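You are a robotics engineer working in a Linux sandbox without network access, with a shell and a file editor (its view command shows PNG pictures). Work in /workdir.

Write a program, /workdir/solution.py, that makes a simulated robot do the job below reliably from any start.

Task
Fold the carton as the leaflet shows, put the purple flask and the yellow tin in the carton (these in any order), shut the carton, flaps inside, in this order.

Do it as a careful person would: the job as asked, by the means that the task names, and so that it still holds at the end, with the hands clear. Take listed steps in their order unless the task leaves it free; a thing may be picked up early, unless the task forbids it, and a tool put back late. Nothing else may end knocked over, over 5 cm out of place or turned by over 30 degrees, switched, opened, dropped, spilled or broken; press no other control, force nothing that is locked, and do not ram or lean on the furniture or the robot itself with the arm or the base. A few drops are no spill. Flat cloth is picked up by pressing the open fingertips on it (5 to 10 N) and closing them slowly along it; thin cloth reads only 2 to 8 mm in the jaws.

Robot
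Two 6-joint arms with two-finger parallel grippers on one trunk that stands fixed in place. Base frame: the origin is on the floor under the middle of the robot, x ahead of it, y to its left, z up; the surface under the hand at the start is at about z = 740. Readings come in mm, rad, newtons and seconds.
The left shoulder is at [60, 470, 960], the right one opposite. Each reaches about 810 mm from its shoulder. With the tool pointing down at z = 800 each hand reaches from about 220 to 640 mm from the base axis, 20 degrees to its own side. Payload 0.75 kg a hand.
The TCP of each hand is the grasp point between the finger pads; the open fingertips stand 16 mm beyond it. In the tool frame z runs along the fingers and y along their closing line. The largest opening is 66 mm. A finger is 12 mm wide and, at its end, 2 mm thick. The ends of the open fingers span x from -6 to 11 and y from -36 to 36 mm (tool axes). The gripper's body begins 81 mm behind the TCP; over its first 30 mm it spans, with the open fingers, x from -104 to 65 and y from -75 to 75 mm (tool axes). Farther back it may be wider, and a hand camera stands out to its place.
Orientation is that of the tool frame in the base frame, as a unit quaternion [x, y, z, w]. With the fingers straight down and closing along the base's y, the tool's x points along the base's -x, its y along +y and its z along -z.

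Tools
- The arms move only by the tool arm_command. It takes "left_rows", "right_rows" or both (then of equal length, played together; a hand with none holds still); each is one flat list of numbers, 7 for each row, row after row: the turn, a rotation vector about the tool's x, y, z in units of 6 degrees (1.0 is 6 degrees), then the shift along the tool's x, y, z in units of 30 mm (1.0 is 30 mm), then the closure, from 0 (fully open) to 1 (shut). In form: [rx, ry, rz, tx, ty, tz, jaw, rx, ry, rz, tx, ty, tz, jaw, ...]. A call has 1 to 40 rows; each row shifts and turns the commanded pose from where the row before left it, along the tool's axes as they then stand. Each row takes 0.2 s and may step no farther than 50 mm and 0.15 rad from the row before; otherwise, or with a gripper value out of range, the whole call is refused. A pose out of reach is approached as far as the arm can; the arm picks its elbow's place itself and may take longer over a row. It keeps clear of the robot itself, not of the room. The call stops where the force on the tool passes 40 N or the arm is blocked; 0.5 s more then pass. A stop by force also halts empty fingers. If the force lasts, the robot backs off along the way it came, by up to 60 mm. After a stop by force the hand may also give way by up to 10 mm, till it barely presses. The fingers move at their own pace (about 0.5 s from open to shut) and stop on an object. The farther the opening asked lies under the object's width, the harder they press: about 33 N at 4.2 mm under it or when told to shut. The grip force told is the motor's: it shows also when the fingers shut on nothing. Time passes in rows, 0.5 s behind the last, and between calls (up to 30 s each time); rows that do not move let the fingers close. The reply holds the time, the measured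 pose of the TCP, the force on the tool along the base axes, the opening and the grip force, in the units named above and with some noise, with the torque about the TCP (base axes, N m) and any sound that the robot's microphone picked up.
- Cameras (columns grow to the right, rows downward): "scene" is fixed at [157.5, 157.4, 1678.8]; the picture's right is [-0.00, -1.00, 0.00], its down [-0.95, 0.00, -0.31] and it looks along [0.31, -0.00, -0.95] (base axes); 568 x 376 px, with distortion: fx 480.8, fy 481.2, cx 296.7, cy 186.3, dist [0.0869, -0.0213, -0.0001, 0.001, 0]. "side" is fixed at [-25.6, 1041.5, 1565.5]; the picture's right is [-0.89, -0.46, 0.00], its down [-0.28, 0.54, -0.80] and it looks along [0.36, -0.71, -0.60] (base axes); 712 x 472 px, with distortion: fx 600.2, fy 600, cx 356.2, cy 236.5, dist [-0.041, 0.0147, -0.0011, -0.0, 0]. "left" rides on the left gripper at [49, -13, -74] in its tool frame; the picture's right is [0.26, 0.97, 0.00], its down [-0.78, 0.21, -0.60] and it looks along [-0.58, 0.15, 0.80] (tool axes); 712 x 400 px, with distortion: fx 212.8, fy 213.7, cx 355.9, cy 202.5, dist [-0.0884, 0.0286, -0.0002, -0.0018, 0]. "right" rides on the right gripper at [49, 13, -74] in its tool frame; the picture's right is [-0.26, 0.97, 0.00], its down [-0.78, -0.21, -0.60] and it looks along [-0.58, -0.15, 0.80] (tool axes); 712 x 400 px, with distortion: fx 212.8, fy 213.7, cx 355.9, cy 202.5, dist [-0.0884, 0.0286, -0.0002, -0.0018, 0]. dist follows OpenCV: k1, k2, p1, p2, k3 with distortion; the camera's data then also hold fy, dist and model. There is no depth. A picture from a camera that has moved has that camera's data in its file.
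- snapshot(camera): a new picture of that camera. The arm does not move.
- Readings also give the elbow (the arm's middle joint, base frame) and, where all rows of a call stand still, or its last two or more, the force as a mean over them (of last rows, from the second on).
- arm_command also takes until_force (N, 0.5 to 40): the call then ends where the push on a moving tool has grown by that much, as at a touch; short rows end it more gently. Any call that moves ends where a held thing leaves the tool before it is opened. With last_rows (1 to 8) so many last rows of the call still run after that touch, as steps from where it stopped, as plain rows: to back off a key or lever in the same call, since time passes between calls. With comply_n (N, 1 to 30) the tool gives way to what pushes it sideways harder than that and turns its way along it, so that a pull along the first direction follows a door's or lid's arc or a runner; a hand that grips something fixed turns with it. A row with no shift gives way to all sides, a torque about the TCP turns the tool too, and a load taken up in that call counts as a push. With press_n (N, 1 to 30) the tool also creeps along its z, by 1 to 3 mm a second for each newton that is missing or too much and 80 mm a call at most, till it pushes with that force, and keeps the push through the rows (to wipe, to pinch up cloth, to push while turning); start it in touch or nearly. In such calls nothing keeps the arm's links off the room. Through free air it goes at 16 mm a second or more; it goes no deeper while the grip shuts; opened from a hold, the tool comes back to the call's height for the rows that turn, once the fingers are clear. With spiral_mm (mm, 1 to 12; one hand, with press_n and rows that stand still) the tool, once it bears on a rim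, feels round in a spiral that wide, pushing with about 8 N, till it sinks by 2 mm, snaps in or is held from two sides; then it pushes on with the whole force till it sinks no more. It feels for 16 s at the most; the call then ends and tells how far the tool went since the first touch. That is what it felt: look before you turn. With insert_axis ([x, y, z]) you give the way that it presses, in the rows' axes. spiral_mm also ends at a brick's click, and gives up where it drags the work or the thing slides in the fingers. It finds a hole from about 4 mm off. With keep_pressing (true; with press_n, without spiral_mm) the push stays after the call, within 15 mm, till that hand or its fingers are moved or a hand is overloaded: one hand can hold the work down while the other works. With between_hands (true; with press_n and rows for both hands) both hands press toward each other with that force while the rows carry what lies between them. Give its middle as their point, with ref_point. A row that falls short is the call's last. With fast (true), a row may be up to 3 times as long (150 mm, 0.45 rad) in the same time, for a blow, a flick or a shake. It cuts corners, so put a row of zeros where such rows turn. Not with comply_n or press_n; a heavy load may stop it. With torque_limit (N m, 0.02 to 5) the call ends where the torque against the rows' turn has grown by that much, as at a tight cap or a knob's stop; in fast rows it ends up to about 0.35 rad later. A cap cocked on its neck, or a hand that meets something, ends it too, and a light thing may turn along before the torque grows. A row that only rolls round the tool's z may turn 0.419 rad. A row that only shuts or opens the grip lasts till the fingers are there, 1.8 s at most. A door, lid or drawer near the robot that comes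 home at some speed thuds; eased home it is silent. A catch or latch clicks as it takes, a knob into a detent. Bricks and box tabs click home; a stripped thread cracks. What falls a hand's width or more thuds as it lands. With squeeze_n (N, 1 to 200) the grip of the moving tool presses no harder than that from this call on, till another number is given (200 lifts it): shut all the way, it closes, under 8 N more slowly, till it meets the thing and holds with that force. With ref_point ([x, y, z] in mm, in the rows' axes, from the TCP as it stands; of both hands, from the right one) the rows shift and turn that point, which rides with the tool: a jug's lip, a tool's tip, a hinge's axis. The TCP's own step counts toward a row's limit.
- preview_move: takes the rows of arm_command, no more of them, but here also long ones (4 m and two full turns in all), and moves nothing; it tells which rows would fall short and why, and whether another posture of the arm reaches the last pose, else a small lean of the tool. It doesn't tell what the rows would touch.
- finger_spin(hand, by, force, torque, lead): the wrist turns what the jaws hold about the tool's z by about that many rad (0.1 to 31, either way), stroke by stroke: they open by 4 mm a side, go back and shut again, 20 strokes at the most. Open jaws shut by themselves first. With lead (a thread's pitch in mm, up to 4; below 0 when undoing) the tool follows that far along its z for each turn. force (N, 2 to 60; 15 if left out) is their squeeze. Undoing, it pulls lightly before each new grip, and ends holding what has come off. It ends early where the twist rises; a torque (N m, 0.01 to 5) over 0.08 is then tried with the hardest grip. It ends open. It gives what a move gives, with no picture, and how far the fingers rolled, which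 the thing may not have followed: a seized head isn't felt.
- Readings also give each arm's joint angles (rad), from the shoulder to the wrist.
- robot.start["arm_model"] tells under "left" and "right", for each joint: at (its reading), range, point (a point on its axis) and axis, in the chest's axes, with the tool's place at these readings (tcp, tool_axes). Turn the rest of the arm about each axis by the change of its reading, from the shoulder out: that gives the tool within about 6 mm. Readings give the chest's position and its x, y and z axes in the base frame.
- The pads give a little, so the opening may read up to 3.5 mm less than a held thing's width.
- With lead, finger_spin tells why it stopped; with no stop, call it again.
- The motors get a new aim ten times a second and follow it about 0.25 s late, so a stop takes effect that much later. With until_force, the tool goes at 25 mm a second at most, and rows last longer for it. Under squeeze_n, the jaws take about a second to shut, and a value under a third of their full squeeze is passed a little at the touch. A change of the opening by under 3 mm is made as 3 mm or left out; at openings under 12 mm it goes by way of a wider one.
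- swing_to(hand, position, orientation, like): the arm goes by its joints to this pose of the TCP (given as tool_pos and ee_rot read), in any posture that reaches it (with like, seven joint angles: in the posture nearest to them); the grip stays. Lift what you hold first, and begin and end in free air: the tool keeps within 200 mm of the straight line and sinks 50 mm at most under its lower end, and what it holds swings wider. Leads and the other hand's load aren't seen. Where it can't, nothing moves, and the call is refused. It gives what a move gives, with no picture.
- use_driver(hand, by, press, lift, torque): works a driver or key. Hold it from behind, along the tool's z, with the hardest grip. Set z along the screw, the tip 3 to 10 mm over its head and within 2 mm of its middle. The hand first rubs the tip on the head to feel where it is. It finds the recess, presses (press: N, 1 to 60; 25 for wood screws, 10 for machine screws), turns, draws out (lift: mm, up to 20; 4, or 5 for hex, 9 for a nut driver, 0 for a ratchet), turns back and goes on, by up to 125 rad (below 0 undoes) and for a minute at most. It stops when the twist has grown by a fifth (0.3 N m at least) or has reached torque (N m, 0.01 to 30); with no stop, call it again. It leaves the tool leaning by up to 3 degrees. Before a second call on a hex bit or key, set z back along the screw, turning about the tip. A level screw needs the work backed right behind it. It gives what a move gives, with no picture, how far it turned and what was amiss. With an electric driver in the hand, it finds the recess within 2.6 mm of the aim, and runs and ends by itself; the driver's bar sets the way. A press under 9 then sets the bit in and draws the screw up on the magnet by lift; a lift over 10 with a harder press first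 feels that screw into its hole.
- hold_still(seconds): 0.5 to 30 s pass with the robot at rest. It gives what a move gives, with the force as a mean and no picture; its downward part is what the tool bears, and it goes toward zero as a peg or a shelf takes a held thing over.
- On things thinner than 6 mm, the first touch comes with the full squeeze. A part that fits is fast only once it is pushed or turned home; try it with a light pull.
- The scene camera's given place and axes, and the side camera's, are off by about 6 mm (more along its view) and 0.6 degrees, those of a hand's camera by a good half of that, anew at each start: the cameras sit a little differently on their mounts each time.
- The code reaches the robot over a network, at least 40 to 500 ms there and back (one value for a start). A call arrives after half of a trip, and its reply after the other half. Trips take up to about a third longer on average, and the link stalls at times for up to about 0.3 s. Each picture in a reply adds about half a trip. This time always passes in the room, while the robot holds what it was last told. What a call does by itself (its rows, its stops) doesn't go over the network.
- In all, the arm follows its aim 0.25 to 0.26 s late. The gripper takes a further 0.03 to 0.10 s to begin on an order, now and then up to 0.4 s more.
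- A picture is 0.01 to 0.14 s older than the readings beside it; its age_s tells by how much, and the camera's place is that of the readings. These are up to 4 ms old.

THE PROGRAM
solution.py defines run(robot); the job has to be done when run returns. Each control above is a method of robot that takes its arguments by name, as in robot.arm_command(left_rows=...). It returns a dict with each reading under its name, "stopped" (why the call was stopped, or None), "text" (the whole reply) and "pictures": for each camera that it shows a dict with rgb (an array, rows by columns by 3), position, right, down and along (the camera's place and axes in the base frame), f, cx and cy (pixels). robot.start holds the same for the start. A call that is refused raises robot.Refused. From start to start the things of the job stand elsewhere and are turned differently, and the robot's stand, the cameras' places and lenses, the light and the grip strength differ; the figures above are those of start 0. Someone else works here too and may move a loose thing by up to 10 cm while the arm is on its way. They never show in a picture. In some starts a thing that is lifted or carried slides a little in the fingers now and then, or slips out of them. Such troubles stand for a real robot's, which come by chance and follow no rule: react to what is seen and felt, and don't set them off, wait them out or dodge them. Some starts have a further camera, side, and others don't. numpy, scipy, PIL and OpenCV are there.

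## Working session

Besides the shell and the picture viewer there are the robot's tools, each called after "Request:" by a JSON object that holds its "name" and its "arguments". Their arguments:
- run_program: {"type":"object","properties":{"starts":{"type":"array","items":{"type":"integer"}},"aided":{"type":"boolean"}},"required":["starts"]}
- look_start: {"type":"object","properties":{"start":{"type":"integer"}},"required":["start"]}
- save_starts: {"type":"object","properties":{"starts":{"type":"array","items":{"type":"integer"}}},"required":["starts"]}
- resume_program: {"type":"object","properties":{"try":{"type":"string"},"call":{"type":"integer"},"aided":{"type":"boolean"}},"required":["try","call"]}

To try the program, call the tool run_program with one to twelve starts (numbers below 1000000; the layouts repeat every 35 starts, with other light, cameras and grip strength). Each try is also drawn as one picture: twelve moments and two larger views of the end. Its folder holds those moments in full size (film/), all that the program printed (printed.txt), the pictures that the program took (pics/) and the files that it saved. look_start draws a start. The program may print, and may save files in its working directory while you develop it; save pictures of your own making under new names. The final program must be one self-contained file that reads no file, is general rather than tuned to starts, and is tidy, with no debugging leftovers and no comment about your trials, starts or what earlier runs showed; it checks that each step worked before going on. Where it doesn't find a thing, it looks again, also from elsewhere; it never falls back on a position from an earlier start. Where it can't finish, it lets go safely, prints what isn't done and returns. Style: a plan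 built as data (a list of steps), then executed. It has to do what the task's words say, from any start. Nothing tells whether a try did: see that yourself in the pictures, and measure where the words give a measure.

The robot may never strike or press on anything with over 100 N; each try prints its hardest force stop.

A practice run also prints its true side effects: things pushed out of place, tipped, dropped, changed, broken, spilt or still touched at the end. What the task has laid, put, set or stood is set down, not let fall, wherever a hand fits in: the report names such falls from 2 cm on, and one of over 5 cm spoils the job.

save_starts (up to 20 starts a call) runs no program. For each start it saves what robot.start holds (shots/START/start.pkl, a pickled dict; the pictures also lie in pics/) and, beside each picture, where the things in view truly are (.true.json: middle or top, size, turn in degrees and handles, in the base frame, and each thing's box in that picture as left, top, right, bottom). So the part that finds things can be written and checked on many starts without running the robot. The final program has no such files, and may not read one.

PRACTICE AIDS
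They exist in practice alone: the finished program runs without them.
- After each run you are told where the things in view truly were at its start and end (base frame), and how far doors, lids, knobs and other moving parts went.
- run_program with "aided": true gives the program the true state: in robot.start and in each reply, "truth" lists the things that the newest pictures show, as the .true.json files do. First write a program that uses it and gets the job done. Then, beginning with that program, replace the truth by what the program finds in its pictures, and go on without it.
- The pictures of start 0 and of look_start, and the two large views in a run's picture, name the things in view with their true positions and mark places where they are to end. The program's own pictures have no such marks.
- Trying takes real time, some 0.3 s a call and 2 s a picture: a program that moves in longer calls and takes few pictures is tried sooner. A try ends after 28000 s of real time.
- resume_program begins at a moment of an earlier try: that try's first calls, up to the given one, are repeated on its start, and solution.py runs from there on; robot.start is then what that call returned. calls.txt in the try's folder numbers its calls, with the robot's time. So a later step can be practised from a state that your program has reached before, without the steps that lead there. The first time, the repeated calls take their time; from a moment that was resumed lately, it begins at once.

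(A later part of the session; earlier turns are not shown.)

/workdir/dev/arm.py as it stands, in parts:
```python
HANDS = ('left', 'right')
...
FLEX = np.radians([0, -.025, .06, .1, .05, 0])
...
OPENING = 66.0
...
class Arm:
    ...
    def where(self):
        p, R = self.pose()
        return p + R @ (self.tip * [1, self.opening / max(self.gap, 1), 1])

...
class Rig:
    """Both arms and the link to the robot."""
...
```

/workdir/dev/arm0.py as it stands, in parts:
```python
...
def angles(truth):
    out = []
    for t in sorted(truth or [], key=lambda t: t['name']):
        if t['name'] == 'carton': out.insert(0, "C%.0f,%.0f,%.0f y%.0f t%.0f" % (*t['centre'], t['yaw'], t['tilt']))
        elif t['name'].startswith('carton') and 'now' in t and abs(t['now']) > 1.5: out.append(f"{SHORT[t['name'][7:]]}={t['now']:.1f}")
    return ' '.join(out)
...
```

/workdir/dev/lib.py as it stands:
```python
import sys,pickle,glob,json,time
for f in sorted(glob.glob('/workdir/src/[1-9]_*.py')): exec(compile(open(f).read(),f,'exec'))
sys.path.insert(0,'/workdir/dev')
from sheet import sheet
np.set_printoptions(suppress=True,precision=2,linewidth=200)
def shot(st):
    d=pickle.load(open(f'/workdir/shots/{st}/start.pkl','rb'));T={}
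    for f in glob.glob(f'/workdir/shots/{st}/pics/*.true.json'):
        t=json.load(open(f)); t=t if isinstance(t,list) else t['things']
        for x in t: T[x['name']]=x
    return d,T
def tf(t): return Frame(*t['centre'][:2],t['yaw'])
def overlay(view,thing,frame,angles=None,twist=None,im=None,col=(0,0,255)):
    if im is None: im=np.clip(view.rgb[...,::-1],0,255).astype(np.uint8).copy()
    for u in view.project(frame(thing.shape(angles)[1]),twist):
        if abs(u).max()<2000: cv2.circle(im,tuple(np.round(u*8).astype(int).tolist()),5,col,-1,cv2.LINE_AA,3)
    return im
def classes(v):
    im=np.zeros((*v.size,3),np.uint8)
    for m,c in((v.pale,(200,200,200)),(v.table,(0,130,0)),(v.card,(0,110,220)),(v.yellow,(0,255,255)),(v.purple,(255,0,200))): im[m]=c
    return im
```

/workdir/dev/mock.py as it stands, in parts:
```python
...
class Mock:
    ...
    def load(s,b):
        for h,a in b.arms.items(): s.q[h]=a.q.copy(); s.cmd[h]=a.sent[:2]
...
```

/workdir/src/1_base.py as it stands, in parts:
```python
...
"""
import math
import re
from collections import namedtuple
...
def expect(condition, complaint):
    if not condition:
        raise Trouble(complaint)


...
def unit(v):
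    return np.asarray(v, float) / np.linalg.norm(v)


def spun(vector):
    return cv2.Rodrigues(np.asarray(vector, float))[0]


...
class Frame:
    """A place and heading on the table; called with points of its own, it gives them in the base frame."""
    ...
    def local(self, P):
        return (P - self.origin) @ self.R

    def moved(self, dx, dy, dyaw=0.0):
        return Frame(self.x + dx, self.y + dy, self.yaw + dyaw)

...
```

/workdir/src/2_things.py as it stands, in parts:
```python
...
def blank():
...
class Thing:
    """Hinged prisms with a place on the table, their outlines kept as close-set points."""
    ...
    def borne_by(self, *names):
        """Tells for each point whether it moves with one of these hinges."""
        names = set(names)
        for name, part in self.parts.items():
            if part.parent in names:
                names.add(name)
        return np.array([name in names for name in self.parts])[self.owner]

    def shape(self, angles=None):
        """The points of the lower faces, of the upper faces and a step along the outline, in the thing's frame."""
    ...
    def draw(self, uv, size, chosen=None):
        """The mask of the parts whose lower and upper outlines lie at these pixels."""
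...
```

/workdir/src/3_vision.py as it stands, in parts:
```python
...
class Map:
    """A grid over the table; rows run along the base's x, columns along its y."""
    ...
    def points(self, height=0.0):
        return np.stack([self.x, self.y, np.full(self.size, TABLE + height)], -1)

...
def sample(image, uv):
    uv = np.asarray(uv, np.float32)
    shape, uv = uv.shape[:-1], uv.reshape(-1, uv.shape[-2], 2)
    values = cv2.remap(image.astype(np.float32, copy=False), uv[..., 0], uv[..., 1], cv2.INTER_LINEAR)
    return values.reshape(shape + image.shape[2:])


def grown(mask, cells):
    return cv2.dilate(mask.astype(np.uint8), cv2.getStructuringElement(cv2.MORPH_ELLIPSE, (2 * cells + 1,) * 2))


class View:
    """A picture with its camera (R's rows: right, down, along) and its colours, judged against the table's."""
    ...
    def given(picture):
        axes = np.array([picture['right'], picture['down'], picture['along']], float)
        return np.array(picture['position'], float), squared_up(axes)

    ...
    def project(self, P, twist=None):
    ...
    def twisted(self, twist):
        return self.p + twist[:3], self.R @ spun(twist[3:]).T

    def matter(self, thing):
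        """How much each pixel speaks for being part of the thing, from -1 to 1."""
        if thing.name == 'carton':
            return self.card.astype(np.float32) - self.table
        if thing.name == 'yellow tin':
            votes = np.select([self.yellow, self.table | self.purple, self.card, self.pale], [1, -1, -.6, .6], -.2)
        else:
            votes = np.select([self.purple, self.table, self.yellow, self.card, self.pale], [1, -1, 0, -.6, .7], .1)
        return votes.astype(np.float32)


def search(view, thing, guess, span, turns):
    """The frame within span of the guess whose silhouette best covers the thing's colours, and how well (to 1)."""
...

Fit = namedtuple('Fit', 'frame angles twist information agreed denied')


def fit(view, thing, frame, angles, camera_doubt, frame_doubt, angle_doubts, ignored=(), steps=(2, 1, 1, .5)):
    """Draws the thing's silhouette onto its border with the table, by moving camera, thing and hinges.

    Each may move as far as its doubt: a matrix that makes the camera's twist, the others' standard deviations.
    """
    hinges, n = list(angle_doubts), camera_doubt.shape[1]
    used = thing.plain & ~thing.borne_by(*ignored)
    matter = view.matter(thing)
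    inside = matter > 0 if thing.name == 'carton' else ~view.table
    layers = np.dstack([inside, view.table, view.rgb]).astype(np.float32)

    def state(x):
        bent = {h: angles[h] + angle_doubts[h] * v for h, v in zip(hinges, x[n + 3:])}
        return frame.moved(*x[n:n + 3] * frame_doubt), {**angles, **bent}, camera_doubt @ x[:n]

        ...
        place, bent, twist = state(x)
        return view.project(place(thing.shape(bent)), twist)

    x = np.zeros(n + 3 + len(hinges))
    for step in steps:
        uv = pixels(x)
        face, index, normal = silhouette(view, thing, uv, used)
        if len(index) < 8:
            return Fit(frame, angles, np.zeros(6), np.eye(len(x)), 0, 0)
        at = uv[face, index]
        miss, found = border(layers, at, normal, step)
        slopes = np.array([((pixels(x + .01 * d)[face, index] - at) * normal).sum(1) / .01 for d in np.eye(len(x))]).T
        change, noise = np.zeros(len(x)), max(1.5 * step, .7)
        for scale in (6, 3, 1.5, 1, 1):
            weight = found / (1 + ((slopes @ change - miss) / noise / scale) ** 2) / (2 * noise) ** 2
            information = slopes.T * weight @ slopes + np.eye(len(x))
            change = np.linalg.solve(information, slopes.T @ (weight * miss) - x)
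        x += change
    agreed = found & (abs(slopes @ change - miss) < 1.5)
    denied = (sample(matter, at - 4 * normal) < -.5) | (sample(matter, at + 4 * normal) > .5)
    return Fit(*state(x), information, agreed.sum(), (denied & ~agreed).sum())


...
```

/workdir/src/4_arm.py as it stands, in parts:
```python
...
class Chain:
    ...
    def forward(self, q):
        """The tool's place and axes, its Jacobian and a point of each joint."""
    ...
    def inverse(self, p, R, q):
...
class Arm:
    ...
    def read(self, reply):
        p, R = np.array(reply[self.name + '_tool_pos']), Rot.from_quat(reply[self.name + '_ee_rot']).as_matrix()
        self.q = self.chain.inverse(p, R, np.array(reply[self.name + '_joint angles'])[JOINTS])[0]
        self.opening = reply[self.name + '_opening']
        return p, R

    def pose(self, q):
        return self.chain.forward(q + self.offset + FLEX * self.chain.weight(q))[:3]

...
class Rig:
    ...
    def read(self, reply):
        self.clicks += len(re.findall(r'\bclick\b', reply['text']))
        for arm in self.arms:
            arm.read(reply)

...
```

```bash
cd /workdir; cat > src/5_eyes.py <<'E'


# ---------------------------------------------------------------- keeping track of things

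SLACK = np.radians([.2, .2, .25, .35, .3, .7])
CORNER = np.array([7.3, OPENING / 2, 16])

# One picture of the flat blank: the joints, and the camera's pose in the carton's frame with its covariance.
Sighting = namedtuple('Sighting', 'arm q view p R covariance')


def eye_jacobian(arm, q):
    _, R, J = arm.pose(q)
    return np.vstack([J[:3] + np.cross(J[3:].T, R @ arm.mount[0]).T, J[3:]])


def finger_corners(arm, views):
    """Where a corner of each open fingertip lies in this hand's pictures."""
    background, lens = np.max([view.rgb[..., 1] for view in views], 0), views[0].placed(*arm.given_mount)
    found = []
    for mirror in ([1, 1, 1], [1, -1, 1]):
        corner, *edges = lens.project((CORNER + [[0, 0, 0], [-5, 0, 0], [1, 1.5, -5]]) * mirror)
        uv = corner + np.dstack(np.meshgrid(*[np.arange(-32, 32, .25)] * 2))
        patch = sample(background, uv)
        _, labels, stats, _ = cv2.connectedComponentsWithStats((patch < np.percentile(patch, [2, 70]).mean()).astype(np.uint8))
        finger = uv[labels == 1 + stats[1:, cv2.CC_STAT_AREA].argmax()]
        found.append(finger[(finger @ sum(unit(corner - edge) for edge in edges)).argmax()])
    return np.array(found)


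def calibrate(arms, sightings, guess):
    """Finds the joints' offsets, the cameras' mounts and the blank's place that best explain the sightings."""
    doubt = np.r_[np.tile(np.r_[np.radians([1.2, .8, .8, 2.5, 1.2, 2.5]), [3.5] * 3, [.006] * 3], 2), 15, 15, 1.5]
    views = {arm: [s.view for s in sightings if s.arm is arm] for arm in arms}
    corners = {arm: finger_corners(arm, views[arm]) for arm in arms}
    bent, weights = [s.q + FLEX * s.arm.chain.weight(s.q) for s in sightings], []
    for s in sightings:
        J = eye_jacobian(s.arm, s.q) * SLACK * .6
        weights.append(np.linalg.inv(np.linalg.cholesky(.3 * s.covariance + J @ J.T + np.diag([.2] * 3 + [.001] * 3) ** 2)))

    def adopt(z):
        x = z * doubt
        for arm, own in zip(arms, x[:24].reshape(2, 12)):
            arm.calibrated = arm.offset = own[:6]
            arm.mount = arm.given_mount[0] + own[6:9], spun(own[9:]) @ arm.given_mount[1]
        return guess.moved(*x[24:])

    def misses(z):
        frame, parts = adopt(z), [z]
        for s, q, weight in zip(sightings, bent, weights):
            p, R = s.arm.chain.forward(q + s.arm.offset)[:2]
            turn = cv2.Rodrigues(R @ s.arm.mount[1].T @ s.R @ frame.R.T)[0].ravel()
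            parts.append(weight @ np.r_[p + R @ s.arm.mount[0] - frame(s.p), turn])
        for arm in arms:
            seen = views[arm][0].placed(*arm.mount).project(CORNER * [[1, 1, 1], [1, -1, 1]])
            parts.append((seen - corners[arm]).ravel() / .6)
        return np.concatenate(parts)

    best = least_squares(misses, np.zeros(len(doubt)), loss='soft_l1', f_scale=2)
    expect(np.median(abs(best.fun)) < 1.5, 'the pictures of the blank do not agree')
    return adopt(best.x)


class Eyes:
    """Knows where the carton and the things for it are, how far its creases are bent and where the table is free."""

    def __init__(self, rig):
        self.rig, self.twist = rig, np.zeros(6)
        self.carton, self.tin, self.flask = Thing('carton', blank()), Thing('yellow tin', TIN), Thing('purple flask', FLASK)
        self.room = Map((150, 750), (-500, 560), 4)
        self.free = np.zeros(self.room.size, bool)

    def fixed_view(self, camera='scene'):
        view = View(self.rig.picture(camera))
        return view.placed(*view.twisted(self.twist)) if camera == 'scene' else view

    def hand_view(self, arm):
        picture = self.rig.picture(arm.name)
        eye, axes = View.given(picture)
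        R = axes.T @ arm.given_mount[1]
        arm.q, arm.offset = arm.chain.inverse(eye - R @ arm.given_mount[0], R, arm.q)[0], arm.calibrated
        p, R, _ = arm.pose(arm.q)
        fingers = [p + ((FINGER + arm.opening / 2 * Y) * [1, s, 1]) @ R.T for s in (1, -1)]
        return View(picture, (p + R @ arm.mount[0], arm.mount[1] @ R.T), fingers)

    def spot(self, view, thing, guess=Frame(450, 0), span=300):
        """Looks for a thing within span of the guess, however it is turned, and tells whether it is there."""
        round_ = thing is self.tin
        frame, score = search(view, thing, guess, span, [0] if round_ else range(0, 360, 6))
        frame, score = search(view, thing, frame, 8, [0] if round_ else np.arange(-5, 5.1, 1))
        if score > .5:
            thing.frame = frame
        return score > .5

    def sight(self, arm):
        """Takes the camera's pose from a picture of the flat blank, if that shows it well."""
        view, doubt = self.hand_view(arm), np.diag([15] * 3 + [.07] * 3)
        frame = search(view, self.carton, self.carton.frame, 40, range(-8, 9, 2))[0]
        found = fit(view, self.carton, frame, doubt, np.zeros(3), steps=(6, 6, 4, 3, 2, 1, 1, .5, .5))
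        if found.agreed > 50 and found.denied < .1 * found.agreed:
            p, R = view.twisted(found.twist)
            return Sighting(arm, arm.q, view, frame.local(p), R @ frame.R, doubt @ found.covariance @ doubt)

    def follow(self, view, camera_doubt, unsure=()):
        """Brings the carton's place up to date from a view; gives the fit, or None if the view does not show it."""
        bent = {name: 3 for name, angle in self.carton.angles.items() if angle and name not in unsure}
        for span in (0, 25, 120):
            guess = search(view, self.carton, self.carton.frame, span, range(-12, 13, 2))[0] if span else self.carton.frame
            found = fit(view, self.carton, guess, camera_doubt, np.array([5, 5, 2]), bent, unsure, (3, 2, 1, 1, .5))
            if found.agreed > 20 and found.denied < .2 * found.agreed:
                self.carton.frame = found.frame
                return found

    def look(self, arm, *unsure):
        """Finds the carton with a hand's camera, and so also where that hand is; gives the view."""
        view = self.hand_view(arm)
        found = self.follow(view, eye_jacobian(arm, arm.q) * SLACK, unsure)
        expect(found, f'the {arm.name} camera does not show the carton')
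        arm.offset = arm.calibrated + found.shift * SLACK
        return view.placed(*view.twisted(found.twist))

    def measure(self, view, name, low=0, high=135):
        """Finds how far a crease is bent."""
        self.carton.angles[name] = best_angle(view, self.carton, name, np.arange(low, high + 1, 1.5))
        return self.carton.angles[name]

    def chart(self, view):
        """Adds the bare table that this view shows to the free room, with what the job's own things cover."""
        bare = view.table.copy()
        for thing in (self.carton, self.tin, self.flask):
            bare |= grown(thing.draw(view.project(thing.frame(thing.shape()[:2])), view.size), 5) > 0
        self.free |= sample(bare, view.project(self.room.points())) > .5
        self.free |= grown(~self.free, 0) > grown(1 - grown(self.free, 1), 1)
E
python3 - <<'E'
s=open('/workdir/src/3_vision.py').read()
s=s.replace('''    def matter(self, thing):''','''    def placed(self, p, R):
        view = copy.copy(self)
        view.p, view.R = p, R
        return view

    def matter(self, thing):''')
s=s.replace("Fit = namedtuple('Fit', 'frame angles twist information agreed denied')","Fit = namedtuple('Fit', 'frame angles twist shift covariance agreed denied')")
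s=s.replace("def fit(view, thing, frame, angles, camera_doubt, frame_doubt, angle_doubts, ignored=(), steps=(2, 1, 1, .5)):","def fit(view, thing, frame, camera_doubt, frame_doubt, angle_doubts={}, ignored=(), steps=(2, 1, 1, .5)):")
s=s.replace("    hinges, n = list(angle_doubts), camera_doubt.shape[1]\n","    hinges, angles, n = list(angle_doubts), thing.angles, 6\n")
s=s.replace("return Fit(frame, angles, np.zeros(6), np.eye(len(x)), 0, 0)","return Fit(frame, angles, np.zeros(6), np.zeros(6), np.eye(6), 0, 0)")
s=s.replace("return Fit(*state(x), information, agreed.sum(), (denied & ~agreed).sum())","return Fit(*state(x), x[:6], np.linalg.inv(information)[:6, :6], agreed.sum(), (denied & ~agreed).sum())")
s+='''

def best_angle(view, thing, name, angles):
    """That angle of a hinge at which the parts on it best cover the card's colour and follow the picture's edges."""
    moving, matter = thing.borne_by(name), view.matter(thing)
    own = thing.plain & (thing.owner == list(thing.parts).index(name))
    others = thing.draw(view.project(thing.frame(thing.shape()[:2])), view.size, ~moving)
    light = np.where(view.light > -9, view.light, np.nan).astype(np.float32)
    scores = []
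    for angle in angles:
        uv = view.project(thing.frame(thing.shape({name: angle})))
        covered = (thing.draw(uv, view.size, moving) > others) * matter
        along = uv[2, own] - uv[0, own]
        length = np.linalg.norm(along, axis=1, keepdims=True) + 1e-9
        across = along[:, ::-1] * [1, -1] / length
        rise = [np.nan_to_num(abs(sample(light, at + 1.2 * across) - sample(light, at - 1.2 * across))) for at in uv[:2, own]]
        scores.append(covered.sum() / length.mean() ** 2 / 16 + np.tanh(np.array(rise) / .08).sum() / 2)
    return float(angles[np.argmax(scores)])
'''
open('/workdir/src/3_vision.py','w').write(s)
s=open('/workdir/src/1_base.py').read()
s=s.replace("import math\n","import copy\nimport math\n")
open('/workdir/src/1_base.py','w').write(s)
E
cat > tmp/t.py <<'E'
exec(open('/workdir/dev/lib.py').read())
class Fake:
    def snapshot(s,camera): return dict(pictures={camera:s.pic})
for st in [4,19,12,7]:
    d,T=shot(st);fk=Fake();fk.start=d;rig=Rig(fk);eyes=Eyes(rig);A={a.name:a for a in rig.arms}
    L=[e for e in pickle.load(open(f'/workdir/runs/006_start{st}/log.pkl','rb')) if e['kind']=='pic' and e['cam'] in HANDS]
    true=tf([t for t in L[0]['truth'] if t['name']=='carton'][0]);eyes.carton.frame=true.moved(8,-8,1);S=[];t0=time.time()
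    for e in L:
        a=A[e['cam']];a.read(e['r']);fk.pic=e['pic']
        if a.opening>64: S.append(eyes.sight(a))
    S=[s for s in S if s];t1=time.time()
    _ls=least_squares
    def ls(*a,**k):
        global BEST;BEST=_ls(*a,**k);return BEST
    least_squares=ls
    f=calibrate(rig.arms,S,eyes.carton.frame);least_squares=_ls
    print(st,len(S),'%.1f %.1fs'%(t1-t0,time.time()-t1),'frame',np.array([f.x-true.x,f.y-true.y,f.yaw-true.yaw]),'med %.2f'%np.median(abs(BEST.fun)),'corner res',BEST.fun[-8:]*.6)
    for a in rig.arms:
        E=[]
        for s in S:
            if s.arm is a and np.trace(s.covariance[:3,:3])<9: p,R,_=a.pose(s.q);E.append(p+R@a.mount[0]-f(s.p))
        print('   ',a.name,np.degrees(a.offset),a.mount[0]-a.given_mount[0],len(E),np.sqrt(np.mean(np.array(E)**2,0)))
E
python3 tmp/t.py
```

```text
4 28 4.7 1.7s frame [ 1.87 -4.35  0.3 ] med 0.48 corner res [ 0.06 -0.22  0.27  0.23 -0.43  0.32  1.05 -0.01]
    left [-0.54  0.73 -1.04  2.1   0.45  0.72] [ 2.18  0.36 -0.13] 10 [1.34 1.04 0.67]
    right [ 0.61  0.31 -0.03 -3.   -0.38  3.38] [-2.51  3.15 -4.27] 9 [1.31 0.83 1.13]
19 30 5.6 1.9s frame [-2.16 -2.64  0.23] med 0.60 corner res [-0.62  0.19  0.05  0.43 -0.44  0.49  0.76 -0.52]
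    left [-1.61 -0.05  0.16  3.8   1.23 -2.67] [-6.95  4.61  5.31] 8 [1.18 0.71 0.62]
    right [ 0.09 -0.06  0.48  0.23 -0.01 -1.4 ] [-6.07 -4.72  4.86] 10 [1.65 1.9  0.6 ]
12 26 4.4 1.4s frame [2.77 0.34 0.58] med 0.34 corner res [ 0.09 -0.02  0.15  0.5  -0.36  0.27  0.41  0.06]
    left [ 0.39  0.23 -0.15 -2.32  0.06  1.83] [-0.14 -0.36 -1.83] 10 [0.87 1.19 0.55]
    right [ 1.75  0.1  -0.18 -4.02 -1.85  0.17] [ 0.22  1.78 -2.7 ] 10 [1.36 0.64 0.59]
7 30 4.4 1.8s frame [-0.38 -5.02 -0.66] med 0.58 corner res [-0.03  0.08 -0.47  0.16 -0.14  0.28  0.05 -0.77]
    left [ 0.73  0.57 -0.58 -1.35 -0.32  2.21] [-3.22 -1.26  3.15] 10 [1.56 0.66 0.73]
    right [-0.12  0.87 -1.41 -0.27  1.06 -1.96] [-8.43 -1.32  6.75] 12 [1.36 3.68 1.07]
```

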